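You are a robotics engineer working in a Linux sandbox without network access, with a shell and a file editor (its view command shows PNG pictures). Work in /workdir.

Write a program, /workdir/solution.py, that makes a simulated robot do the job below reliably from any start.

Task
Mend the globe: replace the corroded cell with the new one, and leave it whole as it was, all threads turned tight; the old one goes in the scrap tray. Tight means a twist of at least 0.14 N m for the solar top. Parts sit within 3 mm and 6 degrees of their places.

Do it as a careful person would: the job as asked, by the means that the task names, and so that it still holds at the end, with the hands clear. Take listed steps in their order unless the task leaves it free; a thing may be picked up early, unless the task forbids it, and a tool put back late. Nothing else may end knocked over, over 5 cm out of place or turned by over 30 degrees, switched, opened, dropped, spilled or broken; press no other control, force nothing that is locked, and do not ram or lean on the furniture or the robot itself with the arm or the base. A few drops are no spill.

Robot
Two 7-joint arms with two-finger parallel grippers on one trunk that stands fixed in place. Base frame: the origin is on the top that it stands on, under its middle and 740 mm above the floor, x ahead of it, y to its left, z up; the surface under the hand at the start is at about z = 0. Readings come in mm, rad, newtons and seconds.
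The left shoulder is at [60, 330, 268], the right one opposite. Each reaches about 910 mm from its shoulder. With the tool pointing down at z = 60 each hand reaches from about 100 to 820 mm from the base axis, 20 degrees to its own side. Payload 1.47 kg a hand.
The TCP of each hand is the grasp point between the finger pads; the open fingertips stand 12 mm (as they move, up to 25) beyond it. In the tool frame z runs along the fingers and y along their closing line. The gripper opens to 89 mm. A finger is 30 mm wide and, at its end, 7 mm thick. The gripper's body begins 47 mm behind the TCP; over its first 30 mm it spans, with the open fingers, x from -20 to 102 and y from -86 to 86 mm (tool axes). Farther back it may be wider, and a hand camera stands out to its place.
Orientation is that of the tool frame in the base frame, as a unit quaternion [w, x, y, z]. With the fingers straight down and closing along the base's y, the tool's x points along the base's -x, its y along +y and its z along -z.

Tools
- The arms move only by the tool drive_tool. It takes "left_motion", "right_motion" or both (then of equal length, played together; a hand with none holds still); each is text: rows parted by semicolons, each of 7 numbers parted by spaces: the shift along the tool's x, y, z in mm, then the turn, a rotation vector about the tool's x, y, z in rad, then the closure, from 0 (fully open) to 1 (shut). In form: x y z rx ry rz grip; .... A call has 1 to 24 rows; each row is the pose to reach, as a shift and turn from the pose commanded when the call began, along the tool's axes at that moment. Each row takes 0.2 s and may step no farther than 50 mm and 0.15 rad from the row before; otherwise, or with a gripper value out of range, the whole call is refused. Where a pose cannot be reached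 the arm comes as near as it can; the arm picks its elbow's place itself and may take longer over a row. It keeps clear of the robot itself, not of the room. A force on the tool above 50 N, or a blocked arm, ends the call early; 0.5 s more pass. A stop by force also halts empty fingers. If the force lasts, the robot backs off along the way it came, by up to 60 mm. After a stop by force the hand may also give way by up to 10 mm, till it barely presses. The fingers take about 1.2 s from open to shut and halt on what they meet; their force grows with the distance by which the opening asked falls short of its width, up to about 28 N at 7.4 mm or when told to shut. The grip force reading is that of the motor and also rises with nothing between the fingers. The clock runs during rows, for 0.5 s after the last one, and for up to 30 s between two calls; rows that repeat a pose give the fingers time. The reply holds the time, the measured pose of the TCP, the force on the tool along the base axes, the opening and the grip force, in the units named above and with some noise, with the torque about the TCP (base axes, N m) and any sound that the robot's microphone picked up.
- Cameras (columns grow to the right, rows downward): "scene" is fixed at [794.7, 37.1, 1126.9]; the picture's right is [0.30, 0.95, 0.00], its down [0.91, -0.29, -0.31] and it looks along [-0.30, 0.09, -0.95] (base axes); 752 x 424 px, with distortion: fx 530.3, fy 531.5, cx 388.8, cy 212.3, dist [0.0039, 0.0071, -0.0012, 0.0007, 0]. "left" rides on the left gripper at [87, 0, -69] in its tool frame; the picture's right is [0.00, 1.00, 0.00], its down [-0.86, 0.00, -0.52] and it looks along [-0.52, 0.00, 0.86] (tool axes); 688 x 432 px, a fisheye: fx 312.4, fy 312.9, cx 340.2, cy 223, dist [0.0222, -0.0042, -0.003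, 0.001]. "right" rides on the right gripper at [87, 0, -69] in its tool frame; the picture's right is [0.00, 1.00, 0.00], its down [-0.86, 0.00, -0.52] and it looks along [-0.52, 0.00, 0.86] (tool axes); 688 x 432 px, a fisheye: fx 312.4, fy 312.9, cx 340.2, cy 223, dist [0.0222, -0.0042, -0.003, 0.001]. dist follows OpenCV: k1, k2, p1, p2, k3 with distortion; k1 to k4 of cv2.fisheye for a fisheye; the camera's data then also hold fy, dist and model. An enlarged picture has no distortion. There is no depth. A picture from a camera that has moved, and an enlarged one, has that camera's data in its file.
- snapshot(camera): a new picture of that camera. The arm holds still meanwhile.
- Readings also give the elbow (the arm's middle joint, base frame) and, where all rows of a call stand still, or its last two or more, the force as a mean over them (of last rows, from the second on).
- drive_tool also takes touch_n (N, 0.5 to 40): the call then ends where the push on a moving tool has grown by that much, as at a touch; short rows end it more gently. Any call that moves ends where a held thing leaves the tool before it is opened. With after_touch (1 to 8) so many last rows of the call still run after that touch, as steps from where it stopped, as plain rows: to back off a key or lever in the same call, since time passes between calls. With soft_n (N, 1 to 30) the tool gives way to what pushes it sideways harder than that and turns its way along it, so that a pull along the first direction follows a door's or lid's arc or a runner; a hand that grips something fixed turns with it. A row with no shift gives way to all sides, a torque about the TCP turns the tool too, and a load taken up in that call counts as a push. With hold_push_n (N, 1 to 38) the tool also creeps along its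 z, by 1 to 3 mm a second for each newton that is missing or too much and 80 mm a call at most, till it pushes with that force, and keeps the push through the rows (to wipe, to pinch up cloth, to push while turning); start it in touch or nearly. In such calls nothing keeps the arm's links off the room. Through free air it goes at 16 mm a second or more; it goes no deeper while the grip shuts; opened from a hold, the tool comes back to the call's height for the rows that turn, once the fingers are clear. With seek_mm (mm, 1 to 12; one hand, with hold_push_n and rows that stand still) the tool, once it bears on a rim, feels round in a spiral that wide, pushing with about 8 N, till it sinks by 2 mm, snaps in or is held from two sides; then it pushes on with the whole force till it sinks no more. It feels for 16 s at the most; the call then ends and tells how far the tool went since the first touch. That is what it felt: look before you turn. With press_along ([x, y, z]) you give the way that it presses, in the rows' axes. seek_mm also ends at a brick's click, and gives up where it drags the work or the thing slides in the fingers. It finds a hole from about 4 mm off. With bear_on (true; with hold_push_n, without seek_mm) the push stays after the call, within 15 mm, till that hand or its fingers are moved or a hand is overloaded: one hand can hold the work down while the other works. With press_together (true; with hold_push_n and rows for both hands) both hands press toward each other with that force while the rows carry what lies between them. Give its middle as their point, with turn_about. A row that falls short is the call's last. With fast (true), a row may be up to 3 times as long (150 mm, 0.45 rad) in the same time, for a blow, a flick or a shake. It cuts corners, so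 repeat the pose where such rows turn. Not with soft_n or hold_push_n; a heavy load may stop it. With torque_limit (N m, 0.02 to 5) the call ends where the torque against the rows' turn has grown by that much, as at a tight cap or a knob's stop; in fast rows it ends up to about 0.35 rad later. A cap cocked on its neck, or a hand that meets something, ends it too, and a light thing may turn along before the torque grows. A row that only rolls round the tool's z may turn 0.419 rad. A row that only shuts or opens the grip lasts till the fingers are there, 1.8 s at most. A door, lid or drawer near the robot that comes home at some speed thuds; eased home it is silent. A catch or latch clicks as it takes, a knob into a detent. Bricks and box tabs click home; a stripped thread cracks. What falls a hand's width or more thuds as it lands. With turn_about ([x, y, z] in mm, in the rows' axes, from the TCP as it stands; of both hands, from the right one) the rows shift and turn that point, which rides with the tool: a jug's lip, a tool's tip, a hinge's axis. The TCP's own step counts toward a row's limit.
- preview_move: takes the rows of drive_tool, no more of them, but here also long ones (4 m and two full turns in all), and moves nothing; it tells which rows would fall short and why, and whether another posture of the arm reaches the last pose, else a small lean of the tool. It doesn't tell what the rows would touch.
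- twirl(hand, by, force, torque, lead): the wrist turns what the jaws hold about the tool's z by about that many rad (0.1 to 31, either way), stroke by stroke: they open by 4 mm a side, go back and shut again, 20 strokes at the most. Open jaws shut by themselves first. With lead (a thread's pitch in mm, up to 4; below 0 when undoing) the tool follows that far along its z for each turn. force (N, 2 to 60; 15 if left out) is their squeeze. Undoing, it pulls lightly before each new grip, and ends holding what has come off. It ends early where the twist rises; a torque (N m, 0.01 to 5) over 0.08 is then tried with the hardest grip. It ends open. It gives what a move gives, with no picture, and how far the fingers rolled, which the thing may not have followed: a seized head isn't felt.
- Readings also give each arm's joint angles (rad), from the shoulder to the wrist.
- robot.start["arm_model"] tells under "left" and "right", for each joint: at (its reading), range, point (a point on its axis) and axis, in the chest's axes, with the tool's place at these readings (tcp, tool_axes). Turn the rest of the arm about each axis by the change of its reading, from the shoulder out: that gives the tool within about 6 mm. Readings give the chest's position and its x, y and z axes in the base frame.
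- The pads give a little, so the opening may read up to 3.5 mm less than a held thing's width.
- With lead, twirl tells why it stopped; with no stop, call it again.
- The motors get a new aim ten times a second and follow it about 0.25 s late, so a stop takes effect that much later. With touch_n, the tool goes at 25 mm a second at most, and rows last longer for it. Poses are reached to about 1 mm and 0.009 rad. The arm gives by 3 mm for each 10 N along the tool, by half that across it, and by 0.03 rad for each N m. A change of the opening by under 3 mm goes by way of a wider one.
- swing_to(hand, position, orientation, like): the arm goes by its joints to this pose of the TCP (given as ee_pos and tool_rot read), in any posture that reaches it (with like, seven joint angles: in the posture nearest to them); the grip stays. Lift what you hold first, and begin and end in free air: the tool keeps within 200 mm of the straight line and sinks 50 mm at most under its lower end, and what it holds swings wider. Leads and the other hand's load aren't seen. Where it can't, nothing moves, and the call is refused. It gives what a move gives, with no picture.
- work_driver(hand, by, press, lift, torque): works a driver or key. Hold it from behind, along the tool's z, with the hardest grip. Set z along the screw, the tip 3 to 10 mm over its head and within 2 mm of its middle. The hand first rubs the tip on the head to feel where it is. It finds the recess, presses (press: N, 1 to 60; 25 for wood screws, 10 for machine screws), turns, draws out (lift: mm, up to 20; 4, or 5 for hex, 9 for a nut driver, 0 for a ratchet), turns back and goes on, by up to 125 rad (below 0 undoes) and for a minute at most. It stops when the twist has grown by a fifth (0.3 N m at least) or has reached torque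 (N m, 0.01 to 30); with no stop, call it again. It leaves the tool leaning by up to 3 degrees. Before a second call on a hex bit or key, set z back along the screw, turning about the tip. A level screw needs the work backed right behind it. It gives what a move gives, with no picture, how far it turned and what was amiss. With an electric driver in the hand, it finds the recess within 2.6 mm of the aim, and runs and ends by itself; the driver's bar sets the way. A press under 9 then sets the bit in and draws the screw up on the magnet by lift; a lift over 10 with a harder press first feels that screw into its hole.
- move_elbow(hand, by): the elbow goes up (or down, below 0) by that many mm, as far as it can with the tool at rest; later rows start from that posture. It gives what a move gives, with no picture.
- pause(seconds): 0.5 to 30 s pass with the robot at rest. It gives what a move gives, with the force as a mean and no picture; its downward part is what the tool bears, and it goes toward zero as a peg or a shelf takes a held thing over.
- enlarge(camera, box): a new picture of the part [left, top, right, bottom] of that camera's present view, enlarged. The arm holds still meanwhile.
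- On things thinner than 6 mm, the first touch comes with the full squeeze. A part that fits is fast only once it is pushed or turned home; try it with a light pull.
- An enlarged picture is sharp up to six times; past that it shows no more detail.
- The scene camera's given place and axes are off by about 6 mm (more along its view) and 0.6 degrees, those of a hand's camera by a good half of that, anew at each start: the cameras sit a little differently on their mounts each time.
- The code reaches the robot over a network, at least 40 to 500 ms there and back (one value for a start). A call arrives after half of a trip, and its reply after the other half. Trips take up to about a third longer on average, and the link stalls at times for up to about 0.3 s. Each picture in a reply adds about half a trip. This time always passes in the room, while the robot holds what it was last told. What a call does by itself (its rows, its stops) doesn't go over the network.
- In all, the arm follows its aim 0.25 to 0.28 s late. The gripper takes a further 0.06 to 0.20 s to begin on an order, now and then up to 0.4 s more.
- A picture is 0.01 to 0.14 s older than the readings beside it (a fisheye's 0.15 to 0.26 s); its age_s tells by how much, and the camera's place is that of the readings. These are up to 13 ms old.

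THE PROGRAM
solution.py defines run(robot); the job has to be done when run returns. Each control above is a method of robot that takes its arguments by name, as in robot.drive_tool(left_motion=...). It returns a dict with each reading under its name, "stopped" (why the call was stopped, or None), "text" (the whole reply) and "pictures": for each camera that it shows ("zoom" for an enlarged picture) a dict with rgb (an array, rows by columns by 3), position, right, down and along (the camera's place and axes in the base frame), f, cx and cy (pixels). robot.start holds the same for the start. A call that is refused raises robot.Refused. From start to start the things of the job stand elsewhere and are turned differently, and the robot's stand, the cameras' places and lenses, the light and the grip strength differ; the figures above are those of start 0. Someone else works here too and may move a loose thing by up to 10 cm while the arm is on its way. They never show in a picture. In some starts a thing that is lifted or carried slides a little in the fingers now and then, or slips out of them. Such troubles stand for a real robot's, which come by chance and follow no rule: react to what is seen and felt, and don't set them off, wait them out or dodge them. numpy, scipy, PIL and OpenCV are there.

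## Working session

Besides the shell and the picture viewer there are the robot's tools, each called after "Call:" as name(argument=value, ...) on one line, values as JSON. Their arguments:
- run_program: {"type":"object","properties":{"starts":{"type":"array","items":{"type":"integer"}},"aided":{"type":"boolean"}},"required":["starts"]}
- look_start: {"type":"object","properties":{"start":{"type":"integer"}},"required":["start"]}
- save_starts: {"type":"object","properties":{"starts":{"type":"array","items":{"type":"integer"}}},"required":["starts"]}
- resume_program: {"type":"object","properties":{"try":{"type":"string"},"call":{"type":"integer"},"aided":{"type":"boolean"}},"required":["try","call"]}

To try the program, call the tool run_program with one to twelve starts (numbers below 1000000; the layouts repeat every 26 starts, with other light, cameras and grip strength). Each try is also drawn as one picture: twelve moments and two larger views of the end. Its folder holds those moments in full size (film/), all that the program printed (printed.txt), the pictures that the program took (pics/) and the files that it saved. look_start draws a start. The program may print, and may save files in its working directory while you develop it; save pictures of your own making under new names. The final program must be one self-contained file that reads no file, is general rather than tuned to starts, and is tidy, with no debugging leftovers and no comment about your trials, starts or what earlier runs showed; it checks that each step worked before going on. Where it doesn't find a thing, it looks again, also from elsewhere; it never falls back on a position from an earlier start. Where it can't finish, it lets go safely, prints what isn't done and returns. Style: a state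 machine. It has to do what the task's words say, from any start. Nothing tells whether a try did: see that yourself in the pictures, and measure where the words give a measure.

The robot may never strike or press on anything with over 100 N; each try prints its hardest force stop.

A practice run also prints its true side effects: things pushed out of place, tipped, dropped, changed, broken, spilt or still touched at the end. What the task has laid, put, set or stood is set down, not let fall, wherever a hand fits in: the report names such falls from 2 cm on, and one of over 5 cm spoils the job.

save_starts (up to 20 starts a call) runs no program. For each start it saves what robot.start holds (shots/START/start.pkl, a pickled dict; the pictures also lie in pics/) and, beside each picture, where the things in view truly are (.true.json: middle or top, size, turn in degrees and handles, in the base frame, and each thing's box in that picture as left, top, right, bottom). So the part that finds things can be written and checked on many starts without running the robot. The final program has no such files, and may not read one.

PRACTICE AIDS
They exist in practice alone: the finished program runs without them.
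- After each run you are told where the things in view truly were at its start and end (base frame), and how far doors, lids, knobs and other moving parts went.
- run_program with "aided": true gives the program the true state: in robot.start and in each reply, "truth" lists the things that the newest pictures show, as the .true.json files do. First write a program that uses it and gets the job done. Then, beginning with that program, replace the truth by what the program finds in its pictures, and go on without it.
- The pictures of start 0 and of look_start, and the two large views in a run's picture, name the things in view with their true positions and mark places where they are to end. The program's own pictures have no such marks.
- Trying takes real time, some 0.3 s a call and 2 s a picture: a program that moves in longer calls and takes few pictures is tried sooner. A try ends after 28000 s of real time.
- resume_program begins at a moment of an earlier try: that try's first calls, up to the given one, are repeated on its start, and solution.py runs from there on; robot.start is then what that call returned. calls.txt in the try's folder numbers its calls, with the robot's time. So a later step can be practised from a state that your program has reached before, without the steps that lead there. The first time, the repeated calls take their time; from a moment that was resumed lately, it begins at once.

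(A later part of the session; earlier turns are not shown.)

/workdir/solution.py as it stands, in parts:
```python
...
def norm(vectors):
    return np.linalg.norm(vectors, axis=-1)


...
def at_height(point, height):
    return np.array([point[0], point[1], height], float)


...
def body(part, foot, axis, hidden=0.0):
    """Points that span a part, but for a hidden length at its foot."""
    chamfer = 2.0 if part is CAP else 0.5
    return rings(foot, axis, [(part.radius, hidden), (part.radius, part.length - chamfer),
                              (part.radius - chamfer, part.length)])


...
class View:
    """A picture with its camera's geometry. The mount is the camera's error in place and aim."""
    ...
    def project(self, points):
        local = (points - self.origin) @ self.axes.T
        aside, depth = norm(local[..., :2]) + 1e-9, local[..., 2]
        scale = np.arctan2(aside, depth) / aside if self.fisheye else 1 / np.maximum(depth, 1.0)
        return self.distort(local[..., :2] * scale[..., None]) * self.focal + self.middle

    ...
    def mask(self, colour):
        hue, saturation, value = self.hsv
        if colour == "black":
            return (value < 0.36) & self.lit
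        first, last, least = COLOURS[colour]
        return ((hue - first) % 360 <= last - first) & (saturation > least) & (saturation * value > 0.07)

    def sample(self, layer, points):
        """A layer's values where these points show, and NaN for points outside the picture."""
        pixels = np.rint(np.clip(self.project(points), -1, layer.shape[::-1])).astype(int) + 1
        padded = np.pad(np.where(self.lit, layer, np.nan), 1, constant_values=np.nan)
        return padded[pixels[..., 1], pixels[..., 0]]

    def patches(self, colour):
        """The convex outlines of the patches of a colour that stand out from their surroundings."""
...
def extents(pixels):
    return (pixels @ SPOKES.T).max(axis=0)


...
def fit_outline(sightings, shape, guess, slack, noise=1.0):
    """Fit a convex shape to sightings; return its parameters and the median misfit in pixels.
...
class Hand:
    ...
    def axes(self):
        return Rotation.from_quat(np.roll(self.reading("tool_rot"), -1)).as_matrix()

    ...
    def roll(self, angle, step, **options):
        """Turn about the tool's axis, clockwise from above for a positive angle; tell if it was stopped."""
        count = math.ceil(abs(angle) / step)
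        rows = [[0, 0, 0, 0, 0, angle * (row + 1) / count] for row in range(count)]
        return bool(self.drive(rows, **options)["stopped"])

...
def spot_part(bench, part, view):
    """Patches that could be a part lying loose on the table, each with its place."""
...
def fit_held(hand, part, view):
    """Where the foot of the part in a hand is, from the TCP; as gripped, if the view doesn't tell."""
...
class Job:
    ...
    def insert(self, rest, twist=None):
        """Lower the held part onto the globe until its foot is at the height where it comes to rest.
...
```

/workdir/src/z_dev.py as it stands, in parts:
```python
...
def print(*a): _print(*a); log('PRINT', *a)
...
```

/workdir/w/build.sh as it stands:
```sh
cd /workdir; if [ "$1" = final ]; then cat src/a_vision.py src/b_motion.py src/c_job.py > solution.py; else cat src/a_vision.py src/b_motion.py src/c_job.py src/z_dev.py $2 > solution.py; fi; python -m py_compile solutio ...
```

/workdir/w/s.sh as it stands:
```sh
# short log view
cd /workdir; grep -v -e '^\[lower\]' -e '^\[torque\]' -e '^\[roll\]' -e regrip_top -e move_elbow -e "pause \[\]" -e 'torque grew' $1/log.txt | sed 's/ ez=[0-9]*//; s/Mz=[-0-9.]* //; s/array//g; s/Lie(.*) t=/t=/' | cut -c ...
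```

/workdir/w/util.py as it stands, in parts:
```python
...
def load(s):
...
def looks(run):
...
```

```bash
cd /workdir && for s in 124 127 129 133; do echo == $s; grep -v -e '^\[torque\]' -e '^\[roll\]' -e regrip_top -e move_elbow -e "pause \[\]" -e 'torque grew' runs/029_start$s/log.txt | sed 's/ ez=[0-9]*//; s/Mz=[-0-9.]* //; s/array//g; s/Lie(.*) t=/t=/; s/F=\[[^]]*\]//' | sed -n '/> put_in_new/,/> put_on_top/p' | grep -v -e ROOM | cut -c1-150 | head -42; done
```

```text
== 124
[inspect] -> put_in_new_cell t=231.9 r p=[308.9  13.5 249.5] b=0.49  w=43.1  g=[311.59  43.48] crown=None
[examine] new cell [348.91 184.67  25.  ] -> t=243.4 r p=[348.1 186.6 110.1] b=0.36  w=88.9  (([349.69, 185.2 ,  25.  ]), ([0., 0., 1.])) tilt=None
[close_on] ('new cell', 18.0, 57.0, 0.0) [349.69 185.2   57.  ] 0.0 -> None t=257.8 r p=[349.1 185.4  57.3] b=0.36  w=18.0 
   held new cell [ 0. -0. 57.] 
[lower] 54 3 -> True t=276.0 r p=[311.2  43.9 198.3] b=0.25  w=17.4 
[lower] 32.30011394690075 6 -> True t=280.0 r p=[311.3  43.4 171.2] b=0.25  w=17.4 
[insert] 114.0 -> None t=280.0 r p=[311.3  43.4 171.2] b=0.25  w=17.4 
[inspect] -> press_on_cap t=287.5 r p=[298.2  17.2 248.7] b=0.12  w=42.8  g=[312.02  43.5 ] crown=new cell
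[examine] contact cap [ 320. -190.   13.] -> t=299.9 r p=[ 320.9 -187.2   83.3] b=-0.01  w=88.2  (([ 318.55, -190.07,   13.  ]), ([0., 0., 1.])) tilt=
[close_on] ('contact cap', 34.0, 27.0, 0.0) [ 318.55 -190.07   27.  ] 0.0 -> None t=312.6 r p=[ 318.1 -190.7   27. ] b=-0.01  w=33.3 
   held contact cap [-0.17  0.   24.08] 
[lower] 54 3 -> True t=330.8 r p=[313.   41.7 184.7] b=0.00  w=33.3 
[lower] 20.62307091163254 6 -> True t=332.1 r p=[313.2  42.6 184.6] b=0.00  w=33.3 
    > 340.3 drive_tool ['the right tool went since the first touch: [-2.4, 1.7, -15.5]', 'stopped in row 4 (right hand): it sank and bears again, or i
[lower] 5 3 -> True t=343.5 r p=[311.   44.7 168.9] b=-0.00  w=33.3 
[insert] 145.0 -> None t=343.5 r p=[311.   44.7 168.9] b=-0.00  w=33.3 
[inspect] -> pull_off_cap t=357.1 r p=[297.1  18.4 249.7] b=0.01  w=59.2  g=[312.24  43.61] crown=contact cap
[close_on] ('contact cap', 34.0, 27.0, 0.0) [312.24  43.61 171.  ] -> None t=375.2 r p=[312.8  43.8 170.8] b=0.00  w=33.4 
[lower] 75 3 -> True t=388.9 r p=[ 398.4 -140.3   25.5] b=-0.01  w=33.4 
[set_down] [ 400. -140.    0.] -> None t=393.8 r p=[ 399.1 -139.3   85. ] b=-0.01  w=59.0 
[inspect] -> press_on_cap t=398.7 r p=[294.7  17.4 250.7] b=-0.00  w=59.0  g=[312.03  43.4 ] crown=new cell
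[examine] contact cap [ 400. -140.   13.] -> t=410.8 r p=[ 399.1 -138.3   83. ] b=-0.00  w=88.9  (([ 397.98, -140.2 ,   13.  ]), ([0., 0., 1.])) tilt=
[close_on] ('contact cap', 34.0, 27.0, 0.0) [ 397.98 -140.2    27.  ] 0.0 -> None t=422.3 r p=[ 397.9 -141.2   27.4] b=0.00  w=33.3 
   held contact cap [ 0.04  0.   28.79] 
[lower] 54 3 -> True t=439.1 r p=[312.7  43.3 189.4] b=-0.00  w=33.3 
[lower] 20.608287488808855 6 -> True t=440.4 r p=[313.2  43.3 189.5] b=-0.00  w=33.3 
    > 450.4 drive_tool ['the right tool went since the first touch: [-2.2, -2.4, -16.7]', 'stopped in row 4 (right hand): it sank and bears again, or 
[lower] 5 3 -> True t=453.6 r p=[311.3  41.6 173. ] b=-0.00  w=33.3 
[insert] 145.0 -> None t=453.6 r p=[311.3  41.6 173. ] b=-0.00  w=33.3 
    > 456.4 drive_tool ['heard: snap']
[inspect] -> put_on_top t=463.5 r p=[296.5  18.8 249.1] b=-0.00  w=59.2  g=[312.36  43.29] crown=contact cap
== 127
[inspect] -> put_in_new_cell t=240.5 r p=[313.7  66.2 250.8] b=0.12  w=42.6  g=[328.69  91.4 ] crown=None
[examine] new cell [522.73 139.63  25.  ] -> t=251.4 r p=[529.7 139.7 115.2] b=1.71  w=88.9  (([528.01, 141.07,  25.  ]), ([0., 0., 1.])) tilt=None
[close_on] ('new cell', 18.0, 57.0, 0.0) [528.01 141.07  57.  ] 0.0 -> None t=262.5 r p=[527.7 140.6  56.6] b=1.71  w=18.1 
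   held new cell [-0.2   0.   60.68] 
[lower] 54 3 -> True t=279.9 r p=[328.7  91.3 199.2] b=1.59  w=17.6 
[lower] 29.52475808291757 6 -> False t=283.5 r p=[328.8  91.1 172.2] b=1.59  w=17.6 
[insert] 114.0 -> None t=283.5 r p=[328.8  91.1 172.2] b=1.59  w=17.6 
[inspect] -> press_on_cap t=291.0 r p=[348.6  70.  249.4] b=1.35  w=42.2  g=[328.42  91.72] crown=new cell
[examine] contact cap [ 310. -160.   13.] -> t=302.3 r p=[ 308.5 -156.5   81.1] b=1.33  w=88.3  (([ 311.48, -157.93,   13.  ]), ([0., 0., 1.])) tilt=N
[close_on] ('contact cap', 34.0, 27.0, 0.0) [ 311.48 -157.93   27.  ] 0.0 -> None t=314.9 r p=[ 311.8 -157.    26.6] b=1.33  w=33.2 
   held contact cap [ 0.  0. 27.] 
[lower] 54 3 -> True t=333.4 r p=[328.5  93.1 185.6] b=1.21  w=33.2 
[lower] 18.600215916872003 6 -> False t=336.0 r p=[328.   92.6 169.1] b=1.21  w=33.2 
[insert] 145.0 -> None t=336.0 r p=[328.   92.6 169.1] b=1.21  w=33.2 
[inspect] -> pull_off_cap t=349.8 r p=[342.1  64.9 248.2] b=0.98  w=58.6  g=[328.65  92.  ] crown=contact cap
[close_on] ('contact cap', 34.0, 27.0, 0.0) [328.65  92.   171.  ] -> None t=367.0 r p=[329.   92.  170.1] b=0.98  w=33.4 
[lower] 75 3 -> True t=381.4 r p=[ 321.6 -211.9   24.9] b=0.99  w=33.2 
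[set_down] [ 320. -210.    0.] -> None t=386.1 r p=[ 320.8 -213.    84.8] b=0.99  w=59.1 
[inspect] -> press_on_cap t=391.5 r p=[343.1  65.4 251. ] b=0.98  w=59.1  g=[328.58  91.85] crown=new cell
[examine] contact cap [ 320. -210.   13.] -> t=403.2 r p=[ 320.8 -217.4   80. ] b=0.87  w=88.8  (([ 321.97, -212.86,   13.  ]), ([0., 0., 1.])) tilt=N
[close_on] ('contact cap', 34.0, 27.0, 0.0) [ 321.97 -212.86   27.  ] 0.0 -> None t=416.6 r p=[ 322.5 -212.9   27.8] b=0.87  w=33.5 
   held contact cap [-0.  0. 27.] 
[lower] 54 3 -> True t=436.8 r p=[328.4  91.7 173.1] b=0.86  w=33.5 
[insert] 145.0 -> None t=436.8 r p=[328.4  91.7 173.1] b=0.86  w=33.5 
    > 439.5 drive_tool ['heard: snap']
[inspect] -> put_on_top t=446.3 r p=[336.2  64.4 250.2] b=0.86  w=58.7  g=[328.53  91.92] crown=contact cap
== 129
[inspect] -> put_in_new_cell t=234.4 r p=[234.3  15.5 250. ] b=-0.00  w=43.0  g=[246.74  42.45] crown=None
[examine] new cell [378.42 194.65  25.  ] -> t=245.3 r p=[379.4 188.2 110.4] b=0.36  w=88.4  (([385.12, 191.13,  25.  ]), ([0., 0., 1.])) tilt=None
[close_on] ('new cell', 18.0, 57.0, 0.0) [385.12 191.13  57.  ] 0.0 -> None t=255.1 r p=[385.2 190.7  56.9] b=0.36  w=18.0 
   held new cell [ 0.  0. 57.] 
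[lower] 54 3 -> True t=270.9 r p=[247.   42.9 192.4] b=0.12  w=18.0 
[lower] 26.401140463027986 6 -> True t=272.2 r p=[247.5  42.9 192.5] b=0.12  w=18.0 
    > 276.6 drive_tool ['the right tool went since the first touch: [-1.0, -2.0, -23.0]', 'stopped in row 4 (right hand): it sank and bears again, or 
[lower] 5 3 -> True t=279.6 r p=[246.5  40.9 169.6] b=0.12  w=18.0 
[insert] 114.0 -> None t=279.6 r p=[246.5  40.9 169.6] b=0.12  w=18.0 
[inspect] -> press_on_cap t=286.4 r p=[233.5  18.4 249.3] b=-0.00  w=43.0  g=[246.38  42.42] crown=new cell
[examine] contact cap [ 320. -150.   13.] -> t=298.5 r p=[ 319.4 -152.3   82.9] b=0.00  w=88.8  (([ 317.86, -150.48,   13.  ]), ([0., 0., 1.])) tilt=N
[close_on] ('contact cap', 34.0, 27.0, 0.0) [ 317.86 -150.48   27.  ] 0.0 -> None t=310.2 r p=[ 317.3 -150.3   27. ] b=-0.00  w=33.8 
   held contact cap [-0.08  0.   27.42] 
[lower] 54 3 -> True t=329.6 r p=[246.4  41.4 172.4] b=0.00  w=33.8 
[insert] 145.0 -> None t=329.6 r p=[246.4  41.4 172.4] b=0.00  w=33.8 
[inspect] -> pull_off_cap t=342.9 r p=[233.   18.1 250. ] b=-0.01  w=58.6  g=[246.85  42.57] crown=contact cap
[close_on] ('contact cap', 34.0, 27.0, 0.0) [246.85  42.57 171.  ] -> None t=353.9 r p=[247.1  42.3 171.3] b=-0.00  w=33.4 
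[lower] 75 3 -> True t=367.7 r p=[ 360.6 -119.7   26.2] b=-0.49  w=33.4 
[set_down] [ 360. -120.    0.] -> None t=372.4 r p=[ 359.8 -119.6   86.9] b=-0.49  w=59.0 
[inspect] -> press_on_cap t=377.7 r p=[232.7  15.6 249.1] b=-0.00  w=59.0  g=[246.48  42.51] crown=new cell
[examine] contact cap [ 360. -120.   13.] -> t=387.9 r p=[ 360.1 -119.5   82.7] b=-0.49  w=88.9  (([ 359.44, -118.44,   13.  ]), ([0., 0., 1.])) tilt=
[close_on] ('contact cap', 34.0, 27.0, 0.0) [ 359.44 -118.44   27.  ] 0.0 -> None t=398.6 r p=[ 358.5 -118.5   27. ] b=-0.49  w=33.3 
   held contact cap [ 0.03 -0.   28.81] 
[lower] 54 3 -> True t=417.1 r p=[246.5  43.8 189.7] b=-0.14  w=33.3 
[lower] 20.893439017004113 6 -> True t=418.3 r p=[246.2  44.  189.6] b=-0.14  w=33.3 
    > 429.1 drive_tool ['the right tool went since the first touch: [0.6, -2.4, -16.3]', 'stopped in row 4 (right hand): it sank and bears again, or i
[lower] 5 3 -> True t=431.8 r p=[247.5  41.9 173.1] b=-0.14  w=33.2 
[insert] 145.0 -> None t=431.8 r p=[247.5  41.9 173.1] b=-0.14  w=33.2 
[inspect] -> pull_off_cap t=445.9 r p=[233.3  16.9 250.1] b=-0.00  w=58.6  g=[246.6   42.75] crown=contact cap
[close_on] ('contact cap', 34.0, 27.0, 0.0) [246.6   42.75 171.  ] -> None t=463.0 r p=[246.4  42.5 171.7] b=0.01  w=33.7 
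[lower] 75 3 -> True t=476.5 r p=[ 298.8 -169.9   26.3] b=-0.00  w=33.7 
[set_down] [ 300. -170.    0.] -> None t=481.2 r p=[ 298.  -169.8   87.7] b=-0.00  w=58.7 
[inspect] -> press_on_cap t=486.0 r p=[232.1  16.2 247.6] b=-0.01  w=58.7  g=[246.75  42.67] crown=new cell
[examine] contact cap [ 300. -170.   13.] -> t=497.4 r p=[ 297.3 -168.9   83.3] b=-0.00  w=88.5  (([ 297.22, -169.34,   13.  ]), ([0., 0., 1.])) tilt=
[close_on] ('contact cap', 34.0, 27.0, 0.0) [ 297.22 -169.34   27.  ] 0.0 -> None t=506.6 r p=[ 297.3 -169.1   26.9] b=-0.00  w=33.5 
   held contact cap [-0.07  0.   27.37] 
[lower] 54 3 -> True t=524.9 r p=[246.8  42.4 189.1] b=-0.00  w=33.5 
[lower] 21.725370515113156 6 -> True t=526.2 r p=[246.9  43.3 189.2] b=-0.01  w=33.5 
    > 533.1 drive_tool ['the right tool went since the first touch: [-1.7, 0.6, -16.6]', 'stopped in row 4 (right hand): it sank and bears again, or i
[lower] 5.025370515113167 3 -> True t=536.2 r p=[244.9  44.  172.4] b=-0.01  w=33.5 
[insert] 145.0 -> None t=536.2 r p=[244.9  44.  172.4] b=-0.01  w=33.5 
    > 538.9 drive_tool ['heard: snap']
== 133
[inspect] -> put_in_new_cell t=263.6 r p=[288.2 -34.9 249. ] b=-0.00  w=42.3  g=[305.87 -13.87] crown=None
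[calibrate] -> None t=299.8 l p=[332.4  -9.6 249.6] b=-1.98  w=88.8  mount=[1.93 0.76 1.8 ] [ 0.39 -0.12  0.01]
[examine] new cell [189.8   99.44  25.  ] -> t=311.6 l p=[178.1  88.2 109.8] b=-2.19  w=88.8  (([176.68,  88.02,  25.  ]), ([0., 0., 1.])) tilt=None
[close_on] ('new cell', 18.0, 57.0, 0.0) [176.68  88.02  57.  ] 0.0 -> None t=320.8 l p=[176.8  88.2  56.8] b=-2.20  w=18.1 
   held new cell [ 0.  0. 57.] 
[lower] 54 3 -> True t=345.9 l p=[305.9 -13.8 173.7] b=-0.12  w=17.8 
[insert] 114.0 -> None t=345.9 l p=[305.9 -13.8 173.7] b=-0.12  w=17.8 
[inspect] -> press_on_cap t=354.1 l p=[288.5  10.4 250.4] b=0.00  w=42.9  g=[305.84 -13.37] crown=new cell
[examine] contact cap [ 330. -220.   13.] -> t=372.1 r p=[ 328.8 -219.    81.2] b=0.49  w=88.7  (([ 328.21, -220.47,   13.  ]), ([0., 0., 1.])) tilt=N
[close_on] ('contact cap', 34.0, 27.0, 0.0) [ 328.21 -220.47   27.  ] 0.0 -> None t=384.6 r p=[ 328.4 -220.7   26.8] b=0.49  w=33.0 
   held contact cap [-0. -0. 27.] 
[lower] 54 3 -> True t=400.8 r p=[305.2 -12.4 184.7] b=0.47  w=33.0 
[lower] 17.70054001080021 6 -> True t=402.2 r p=[305.1 -13.4 184.5] b=0.47  w=33.0 
    > 408.5 drive_tool ['the right tool went since the first touch: [0.8, -2.7, -15.6]', 'stopped in row 4 (right hand): it sank and bears again, or i
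[lower] 5 3 -> True t=412.0 r p=[305.8 -16.  168.8] b=0.48  w=33.0 
[insert] 145.0 -> None t=412.0 r p=[305.8 -16.  168.8] b=0.48  w=33.0 
[inspect] -> pull_off_cap t=426.3 r p=[290.6 -37.8 249.1] b=0.12  w=59.0  g=[305.86 -13.56] crown=contact cap
[close_on] ('contact cap', 34.0, 27.0, 0.0) [305.86 -13.56 171.  ] -> None t=441.2 r p=[306.1 -13.4 171.2] b=0.12  w=34.4 
[lower] 75 3 -> True t=455.3 r p=[ 418.6 -161.7   25.7] b=-0.00  w=34.4 
[set_down] [ 420. -160.    0.] -> None t=460.7 r p=[ 418.7 -160.9   85.3] b=-0.00  w=58.7 
[inspect] -> press_on_cap t=465.6 r p=[287.4 -36.7 250.5] b=-0.00  w=58.7  g=[305.73 -13.78] crown=new cell
[examine] contact cap [ 420. -160.   13.] -> t=478.0 r p=[ 419.2 -162.3   84.7] b=0.00  w=88.8  (([ 416.62, -161.78,   13.  ]), ([0., 0., 1.])) tilt=N
[close_on] ('contact cap', 34.0, 27.0, 0.0) [ 416.62 -161.78   27.  ] 0.0 -> None t=490.7 r p=[ 416.9 -161.4   27.2] b=0.00  w=34.1 
   held contact cap [-0.15 -0.   28.14] 
[lower] 54 3 -> True t=511.0 r p=[306.8 -12.1 189.5] b=0.01  w=34.1 
[lower] 21.363146815101032 6 -> True t=512.5 r p=[306.8 -12.5 189.2] b=0.01  w=34.1 
    > 517.9 drive_tool ['the right tool went since the first touch: [0.4, 0.1, -16.5]', 'stopped in row 4 (right hand): it sank and bears again, or is
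[lower] 5 3 -> True t=521.4 r p=[307.3 -12.3 172.5] b=0.00  w=34.1 
[insert] 145.0 -> None t=521.4 r p=[307.3 -12.3 172.5] b=0.00  w=34.1 
    > 524.1 drive_tool ['heard: snap']
[inspect] -> put_on_top t=532.0 r p=[287.8 -35.3 248.7] b=-0.00  w=58.6  g=[305.8  -13.64] crown=contact cap
```

```bash
cd /workdir && cat > w/t_held2.py <<'EOF'
import sys, glob, numpy as np, cv2
sys.path.insert(0,'/workdir/w'); sys.path.insert(0,'/workdir')
from util import looks
import solution as S
class H: pass
tiles=[]
for run in sorted(sum((glob.glob(f'/workdir/runs/{a}*') for a in sys.argv[2:]), [])):
    for l in looks(run):
        if l['load']==sys.argv[1] and 'insert' in l['who'] and l['cam']!='scene':
            h=H(); h.position=np.array(l['now'][l['cam']+'_ee_pos']); h.axes=S.Rotation.from_quat(np.roll(l['now'][l['cam']+'_tool_rot'],-1)).as_matrix()
            part=[p for p in (S.TOP,S.CAP,S.NEW_CELL) if p.name==l['load']][0]
            v=S.View(l['pic'],l['mount']); foot=S.fit_held(h,part,v); a=h.axes.T@foot-[0,0,part.grasp]
            im=cv2.resize(l['pic']['rgb'][:,:,::-1],None,fx=2,fy=2,interpolation=cv2.INTER_CUBIC)
            pts=v.project(S.body(part,h.position+foot,S.UP)); cv2.polylines(im,[cv2.convexHull((pts*2+.5).astype(np.int32))],True,(255,255,0),1)
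            for o in v.patches(part.colour): cv2.polylines(im,[(o*2+.5).astype(np.int32)],True,(255,0,255),1)
            c=(v.project(h.position+(part.length/2-part.grasp)*S.UP)*2).astype(int); r=110 if part is not S.TOP else 200
            t=cv2.resize(cv2.getRectSubPix(im,(2*r,2*r+40),(int(c[0]),int(c[1]))),(220,260))
            cv2.putText(t,f"{run[-3:]} {a[0]:.1f} {a[2]:.1f}"+(' FB' if abs(a).max()<1e-6 else ''),(2,14),0,0.5,(0,255,255),1); tiles.append(t)
tiles=tiles[:24]
while len(tiles)%6: tiles.append(tiles[0]*0)
cv2.imwrite('/tmp/m1.png',np.vstack([np.hstack(tiles[i:i+6]) for i in range(0,len(tiles),6)]))
EOF
python w/t_held2.py "new cell" 028 029
```

```text
(no output)
```

View /tmp/m1.png

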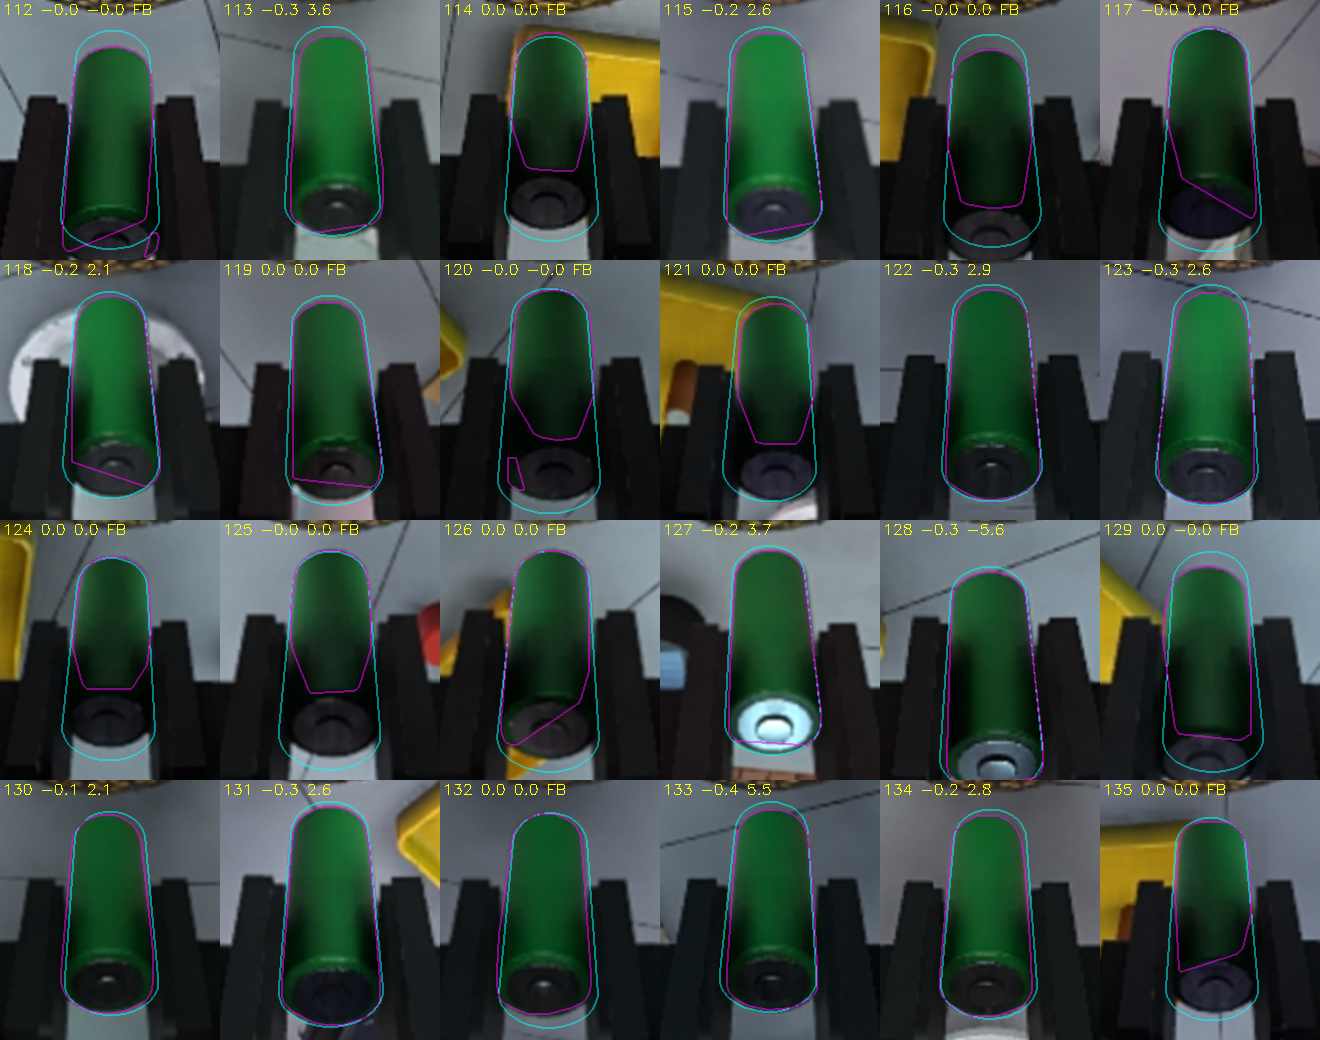

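```bash
cd /workdir && python w/t_held2.py "contact cap" 029; for r in runs/02[2489]_*; do python - $r <<'EOF'
import sys,re
t=open(sys.argv[1]+'/log.txt').read().split('\n')
out=[]
for i,l in enumerate(t):
    if 'held contact cap' in l:
        s=[]
        for m in t[i+1:i+9]:
            if m.startswith('[lower]') : s.append(re.search(r'p=\[.*?([\d.]+) *\]',m).group(1))
            if 'snap' in m and 'heard' in m: s.append('SNAP')
            if m.startswith('[inspect]'): break
        out.append(l.split('cap')[1].strip()[:24]+' '+' '.join(s))
print(sys.argv[1][-12:],' | '.join(out))
EOF
done
```

```text
022_start101 [-0.1  -0.   26.25] 172.4 SNAP
022_start104 [ 0.04  0.   27.35] 189.4 172.7 SNAP
022_start105 [ 0.   -0.   27.63] 172.2 SNAP
022_start106 [-0. -0. 27.] 188. 171.2 SNAP
022_start107 [-0.01 -0.   26.49] 172.5 SNAP
022_start108 [ 0.24  0.   27.07] 172.2 SNAP
022_start109 [-0.07  0.   28.06] 172.3 SNAP
022_start111 [-0.  0. 27.] 188.2 171.9 SNAP
/024_start52 [-0.  0. 27.] true [ 2.3 189.1 189.2 172.1 SNAP
/024_start54 
/024_start55 [ 0. -0. 27.] true [ 0.3 188.3 172.3 SNAP
/024_start57 [-0.  0. 27.] true [ 1.8 189.4 189.7 172.5 SNAP
/024_start59 [ 0.01  0.   27.68] true 172.7 SNAP
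/024_start61 [-0.    0.   27.32] true 190.1 189.8 173.1 SNAP
028_start112 [-0.02 -0.   28.19] 173. SNAP
028_start113 [ 0.12 -0.   26.55] 172.1 SNAP
028_start114 [ 0.01 -0.   28.64] 189.6 189.2 172.4 SNAP
028_start115 [ 0.01  0.   26.2 ] 172. SNAP
028_start116 [ 0.16  0.   31.92] 177.3 SNAP
028_start117 [ 0.07  0.   28.12] 172.6 SNAP
028_start118 [-0.03  0.   28.41] 173.3 SNAP
028_start119 [-0.18 -0.   26.02] 188.2 171.6 SNAP
028_start120 [-0.11 -0.   26.67] 172.1 SNAP
028_start121 [-0.15  0.   26.98] 172.3 SNAP
028_start122 [ 0.04 -0.   26.98] 172. SNAP
028_start123 [ 0.22  0.   27.  ] 189.2 189.4 172.4 SNAP
029_start124 [-0.17  0.   24.08] 184.7 184.6 168.9 | [ 0.04  0.   28.79] 189.4 189.5 173. SNAP
029_start125 [-0.14 -0.   27.39] 172. SNAP
029_start126 [ 0.  0. 27.] 173.2 SNAP
029_start127 [ 0.  0. 27.] 185.6 169.1 | [-0.  0. 27.] 173.1 SNAP
029_start128 [ 0.15  0.   27.66] 189.1 189. 171.8 SNAP
029_start129 [-0.08  0.   27.42] 172.4 | [ 0.03 -0.   28.81] 189.7 189.6 173.1 | [-0.07  0.   27.37] 189.1 189.2 172.4 SNAP
029_start130 [ 0. -0. 27.] 188.6 172. SNAP
029_start131 [ 0.26 -0.   27.41] 173.8 SNAP
029_start132 [ 0. -0. 27.] 189.5 189.5 172.7 SNAP
029_start133 [-0. -0. 27.] 184.7 184.5 168.8 | [-0.15 -0.   28.14] 189.5 189.2 172.5 SNAP
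029_start134 [-0.02 -0.   27.92] 189.7 189.7 172.8 SNAP
029_start135 [ 0.03 -0.   28.48] 189.7 189.8 172.4 SNAP
```

View /tmp/m1.png

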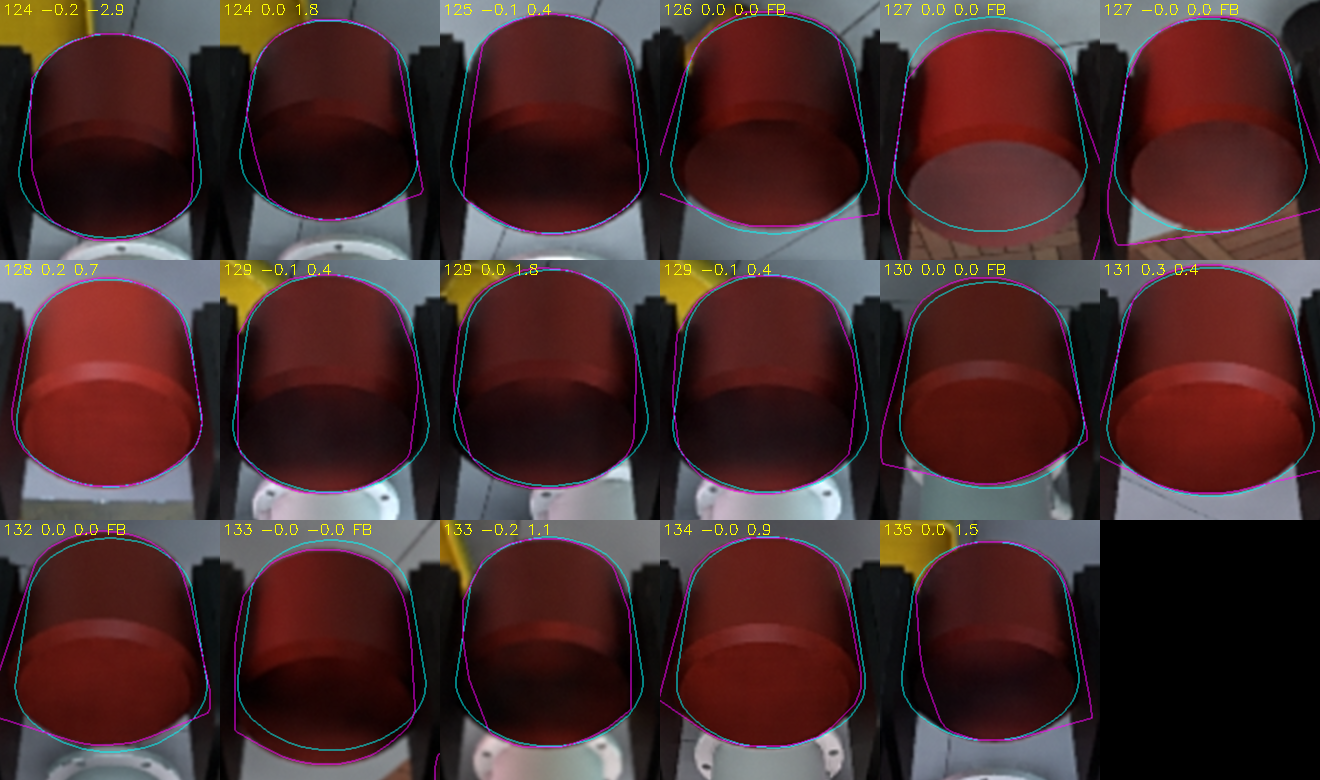

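```bash
cd /workdir && awk '$2>308 && $2<345' runs/029_start129/calls.txt | tr '\n' ';'; echo; awk '$2>296 && $2<335' runs/029_start124/calls.txt | tr '\n' ';'; echo; cat > /tmp/probe.py <<'EOF'
import numpy as np
def run(robot):
    def show(r, tag):
        t = {x['name']: x for x in r.get('truth') or []}.get('contact cap')
        print(tag, r['time'], r['right_ee_pos'], 'F', r['right_force'], 'w', r['right_grip_width'], 'g', r['right_grasp_force'], t and (t['centre'], t.get('tilt')), r['stopped'], [l for l in r['text'].split('\n') if 'heard' in l])
    show(robot.snapshot(camera='right'), 'start')
    for i in range(12):
        r = robot.drive_tool(right_motion='0 0 1 0 0 0 1;0 0 1 0 0 0 1;0 0 1 0 0 0 1')
        show(r, 'push')
        if i % 2: show(robot.snapshot(camera='right'), '  look')
        if r['right_force'][2] > 30: break
EOF
cp /tmp/probe.py solution.py
```

```text
201 308.8 s drive_tool;202 310.2 s drive_tool;203 312.2 s drive_tool;204 315.8 s drive_tool;205 316.8 s pause;206 316.9 s snapshot;207 318.1 s drive_tool;208 319.1 s drive_tool;209 320.1 s drive_tool;210 321.1 s drive_tool;211 322.1 s drive_tool;212 323.1 s drive_tool;213 324.0 s drive_tool;214 325.0 s drive_tool;215 329.6 s drive_tool;216 332.8 s drive_tool;217 336.1 s drive_tool;218 337.2 s drive_tool;219 338.0 s drive_tool;220 339.2 s drive_tool;221 340.6 s drive_tool;222 341.8 s drive_tool;223 342.9 s pause;224 342.9 s snapshot;225 344.1 s drive_tool;
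186 298.7 s drive_tool;187 299.9 s pause;188 300.0 s snapshot;189 301.7 s drive_tool;190 302.7 s drive_tool;191 303.8 s drive_tool;192 306.8 s drive_tool;193 307.8 s drive_tool;194 308.9 s drive_tool;195 309.9 s drive_tool;196 311.1 s drive_tool;197 312.6 s drive_tool;198 314.7 s drive_tool;199 318.5 s drive_tool;200 319.7 s pause;201 319.8 s snapshot;202 321.1 s drive_tool;203 322.1 s drive_tool;204 323.1 s drive_tool;205 324.2 s drive_tool;206 325.2 s drive_tool;207 326.3 s drive_tool;208 327.3 s drive_tool;209 330.8 s drive_tool;210 332.1 s drive_tool;
```

Call:
resume_program(try="029_start129", call=215, aided=true)

```text
start 129: the program crashed; ended at 329 s after 1 calls; force stops 0; side effects: globe hood is still touched; picture: runs/030_start129/film.png
truly, at the start (base frame, mm): globe lantern middle [246.0, 41.0, 72.0], turned 58.0 degrees; new cell middle [386.0, 193.0, 33.0], turned 39.0 degrees; solar top middle [246.0, 41.0, 156.0], turned 58.0 degrees; scrap tray top [84.0, -124.0, 4.0], turned 19.0 degrees; cell board middle [387.0, 231.0, 12.0], turned 40.0 degrees; globe lantern leaflet middle [336.0, 478.0, 133.0], turned 41.0 degrees; scrap tray middle [84.0, -124.0, 14.0], turned 19.0 degrees
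truly, at the end (base frame, mm): globe lantern middle [246.0, 42.0, 72.0], turned 57.0 degrees; new cell middle [247.0, 42.0, 139.0], turned 37.0 degrees; contact cap middle [246.0, 42.0, 158.0], turned 16.0 degrees; solar top middle [440.0, -10.0, 22.0], turned 27.0 degrees; corroded cell middle [83.0, -124.0, 29.0], turned 56.0 degrees; scrap tray top [84.0, -124.0, 4.0], turned 19.0 degrees; scrap tray middle [84.0, -124.0, 14.0], turned 19.0 degrees; cell board middle [387.0, 231.0, 12.0], turned 40.0 degrees; globe lantern leaflet middle [336.0, 478.0, 133.0], turned 41.0 degrees
Traceback (most recent call last):
  File "solution.py", line 6, in run
    show(robot.snapshot(camera='right'), 'start')
    ~~~~^^^^^^^^^^^^^^^^^^^^^^^^^^^^^^^^^^^^^^^^^
  File "solution.py", line 5, in show
    print(tag, r['time'], r['right_ee_pos'], 'F', r['right_force'], 'w', r['right_grip_width'], 'g', r['right_grasp_force'], t and (t['centre'], t.get('tilt')), r['stopped'], [l for l in r['text'].split('\n') if 'heard' in l])
               ~^^^^^^^^
KeyError: 'time'
```

```bash
cd /workdir && cat > /tmp/probe.py <<'EOF'
import numpy as np
def run(robot):
    def show(r, tag):
        t = {x['name']: x for x in r.get('truth') or []}.get('contact cap')
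        print(tag, r.get('time'), r.get('right_ee_pos'), 'F', r.get('right_force'), 'w', r.get('right_grip_width'), 'g', r.get('right_grasp_force'), t and (t['centre'], t.get('tilt')), r.get('stopped'), [l for l in r['text'].split('\n') if 'heard' in l])
    show(robot.start | {'text': ''}, 'start')
    for i in range(12):
        r = robot.drive_tool(right_motion='0 0 1 0 0 0 1;0 0 1 0 0 0 1;0 0 1 0 0 0 1')
        show(r, 'push')
        if i % 2: show(robot.snapshot(camera='right'), '  look')
        if r['right_force'][2] > 30: break
EOF
cp /tmp/probe.py solution.py
```

```text
(no output)
```

Call:
resume_program(try="029_start129", call=215, aided=true)

```text
start 129: the program ran to its end; ended at 344 s after 18 calls; force stops 0; side effects: globe body is still touched; globe hood is still touched; picture: runs/031_start129/film.png
truly, at the start (base frame, mm): globe lantern middle [246.0, 41.0, 72.0], turned 58.0 degrees; new cell middle [386.0, 193.0, 33.0], turned 39.0 degrees; solar top middle [246.0, 41.0, 156.0], turned 58.0 degrees; scrap tray top [84.0, -124.0, 4.0], turned 19.0 degrees; cell board middle [387.0, 231.0, 12.0], turned 40.0 degrees; globe lantern leaflet middle [336.0, 478.0, 133.0], turned 41.0 degrees; scrap tray middle [84.0, -124.0, 14.0], turned 19.0 degrees
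truly, at the end (base frame, mm): globe lantern middle [246.0, 42.0, 72.0], turned 58.0 degrees; new cell middle [247.0, 42.0, 139.0], turned 37.0 degrees; contact cap middle [246.0, 42.0, 157.0], turned 18.0 degrees; solar top middle [440.0, -10.0, 22.0], turned 27.0 degrees; corroded cell middle [83.0, -124.0, 29.0], turned 56.0 degrees; scrap tray top [84.0, -124.0, 4.0], turned 19.0 degrees; scrap tray middle [84.0, -124.0, 14.0], turned 19.0 degrees; cell board middle [387.0, 231.0, 12.0], turned 40.0 degrees; globe lantern leaflet middle [336.0, 478.0, 133.0], turned 41.0 degrees
start 329.2 [245.9, 41.4, 172.4] F [-0.2, -0.1, 1.5] w 33.6 g 21.0 ([246.0, 42.0, 158.0], 0) stopped in row 20 (right hand): the force on the tool changed by as much as was asked; the commanded pose now lies on the row's line, as far along as the tool got []
push 330.4 [246.0, 41.4, 172.3] F [-0.4, 0.3, 3.2] w 33.6 g 21.3 ([246.0, 42.0, 158.0], 0) None []
push 331.6 [246.0, 41.5, 172.3] F [0.1, -2.0, 4.3] w 33.6 g 20.4 ([246.0, 42.0, 158.0], 0) None []
  look None None F None w None g None ([246.0, 42.0, 158.0], 0) None []
push 332.9 [246.1, 41.6, 172.2] F [0.0, -1.9, 6.1] w 33.6 g 21.0 ([247.0, 42.0, 158.0], 0) None []
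push 334.1 [246.2, 41.7, 172.2] F [-1.5, -3.1, 8.1] w 33.6 g 20.7 ([247.0, 43.0, 158.0], 0) None []
  look None None F None w None g None ([247.0, 43.0, 158.0], 0) None []
push 335.4 [246.1, 41.8, 172.1] F [-0.5, -4.1, 10.5] w 33.6 g 21.0 ([247.0, 43.0, 158.0], 0) None []
push 336.6 [245.8, 41.0, 171.0] F [-2.9, -7.2, 11.9] w 33.6 g 20.8 ([246.0, 42.0, 157.0], 0) None ['heard: snap']
  look None None F None w None g None ([246.0, 42.0, 157.0], 0) None []
push 337.9 [245.8, 41.1, 171.0] F [-3.2, -8.3, 13.7] w 33.6 g 21.0 ([246.0, 42.0, 157.0], 0) None []
push 339.1 [245.9, 41.1, 171.0] F [-2.3, -8.1, 13.7] w 33.6 g 20.5 ([246.0, 42.0, 157.0], 0) None []
  look None None F None w None g None ([246.0, 42.0, 157.0], 0) None []
push 340.4 [246.2, 41.9, 170.3] F [-3.8, -8.4, 15.1] w 33.6 g 21.0 ([246.0, 42.0, 157.0], 0) None []
push 341.6 [246.5, 42.0, 169.6] F [-3.5, -6.8, 15.2] w 33.6 g 20.8 ([246.0, 42.0, 157.0], 0) None []
  look None None F None w None g None ([246.0, 42.0, 157.0], 0) None []
push 342.9 [246.5, 42.0, 169.4] F [-2.5, -5.6, 14.4] w 33.6 g 20.8 ([246.0, 42.0, 157.0], 0) None []
push 344.1 [246.5, 42.2, 168.8] F [-3.5, -4.9, 16.7] w 33.6 g 20.7 ([246.0, 42.0, 157.0], 0) None []
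  look None None F None w None g None ([246.0, 42.0, 157.0], 0) None []
```

```bash
cd /workdir && sh w/build.sh final && cat > w/t_floor.py <<'EOF'
import sys, glob, re, numpy as np, cv2
sys.path.insert(0,'/workdir/w'); sys.path.insert(0,'/workdir')
from util import looks, load
import solution as S
np.set_printoptions(precision=1, suppress=True)
class Bn:
    def could_lie_at(s,*a): return True
for run in sorted(sum((glob.glob(f'/workdir/runs/{a}*') for a in sys.argv[1:]), [])):
    s=int(run.split('start')[1]); T=load(s%26)[1]['new cell']['c']
    L=[l for l in looks(run) if 'put_in_new_cell' in l['who'] and l['who'][-3]=='examine']
    if len(L)!=2: continue
    V=[S.View(l['pic'],l['mount']) for l in L]; sg=[]
    for v in V:
        f=[o for o in S.spot_part(Bn(),S.NEW_CELL,v) if S.norm(o[0][:2]-T[:2])<30]
        if f: sg.append((v,S.extents(f[0][1])))
    if len(sg)<2: continue
    part=S.NEW_CELL
    pose,mis=S.fit_outline(sg,lambda _,p:S.body(part,p[:3]-25*S.UP,S.UP),[*T[:2],26,0],[20,20,4,1])
    sh=[(v.sample(v.mask('wood'),S.at_height(pose,8)+(part.radius+4)*S.COMPASS)>0).mean() for v in V]
    print(run[-12:],'true z',T[2],'fit',pose[:3]-[T[0],T[1],25],'mis %.1f'%mis,'wood',np.round(sh,2).tolist())
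EOF
python w/t_floor.py 022 028 029
```

```text
1525 solution.py
022_start101 true z 25.0 fit [-0.5  0.4 -2.5] mis 0.7 wood [0.0, 0.0]
022_start104 true z 25.0 fit [-1.3 -0.  -2.2] mis 0.7 wood [0.0, 0.0]
022_start105 true z 25.0 fit [-1.5 -0.  -3.2] mis 0.7 wood [0.0, 0.0]
022_start106 true z 25.0 fit [-0.3  1.8 -1.9] mis 0.7 wood [0.0, 0.0]
022_start107 true z 25.0 fit [ 1.4 -1.1 -2.4] mis 0.8 wood [0.0, 0.0]
022_start111 true z 25.0 fit [-0.9  1.  -2.3] mis 0.6 wood [0.0, 0.0]
028_start112 true z 33.0 fit [-0.6  0.5  5.1] mis 0.9 wood [0.44, 0.67]
028_start113 true z 25.0 fit [-0.6 -0.1 -1.7] mis 0.7 wood [0.0, 0.0]
028_start114 true z 25.0 fit [-0.   1.  -2.4] mis 0.8 wood [0.0, 0.0]
028_start115 true z 25.0 fit [-0.2  0.8 -1.4] mis 0.6 wood [0.0, 0.0]
028_start116 true z 33.0 fit [-0.6  0.1  4.8] mis 0.8 wood [0.67, 0.64]
028_start117 true z 25.0 fit [ 0.8  0.1 -2.6] mis 0.7 wood [0.0, 0.0]
028_start118 true z 25.0 fit [-1.1 -0.  -1.3] mis 0.7 wood [0.0, 0.0]
028_start119 true z 25.0 fit [-0.3 -0.3 -1.6] mis 0.6 wood [0.0, 0.0]
028_start120 true z 25.0 fit [-0.2 -0.7 -2.9] mis 0.5 wood [0.0, 0.0]
028_start121 true z 33.0 fit [-0.5 -0.8  5.8] mis 0.7 wood [0.35, 0.35]
028_start122 true z 25.0 fit [ 0.1  0.7 -2.5] mis 0.6 wood [0.0, 0.0]
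028_start123 true z 25.0 fit [ 0.9  0.7 -2.9] mis 0.5 wood [0.0, 0.0]
029_start124 true z 25.0 fit [-0.3 -0.8 -2.4] mis 0.6 wood [0.0, 0.0]
029_start125 true z 25.0 fit [-1.1 -1.6 -2.4] mis 0.6 wood [0.0, 0.0]
029_start126 true z 25.0 fit [-0.3 -0.1 -3.1] mis 0.8 wood [0.0, 0.0]
029_start127 true z 25.0 fit [ 1.  -0.9 -2.2] mis 0.8 wood [0.0, 0.0]
029_start129 true z 33.0 fit [-0.9 -1.8  4. ] mis 1.2 wood [0.67, 0.67]
029_start130 true z 25.0 fit [ 0.3  1.1 -2.3] mis 0.7 wood [0.0, 0.0]
029_start131 true z 25.0 fit [-1.  -0.5 -3. ] mis 0.7 wood [0.0, 0.0]
029_start132 true z 25.0 fit [ 0.   1.2 -1.9] mis 0.8 wood [0.0, 0.0]
029_start133 true z 25.0 fit [ 0.7  0.  -3.1] mis 0.5 wood [0.0, 0.0]
029_start134 true z 25.0 fit [-0.9  1.8 -2.9] mis 0.7 wood [0.0, 0.0]
029_start135 true z 25.0 fit [ 0.4 -1.1 -1.8] mis 0.6 wood [0.0, 0.0]
```

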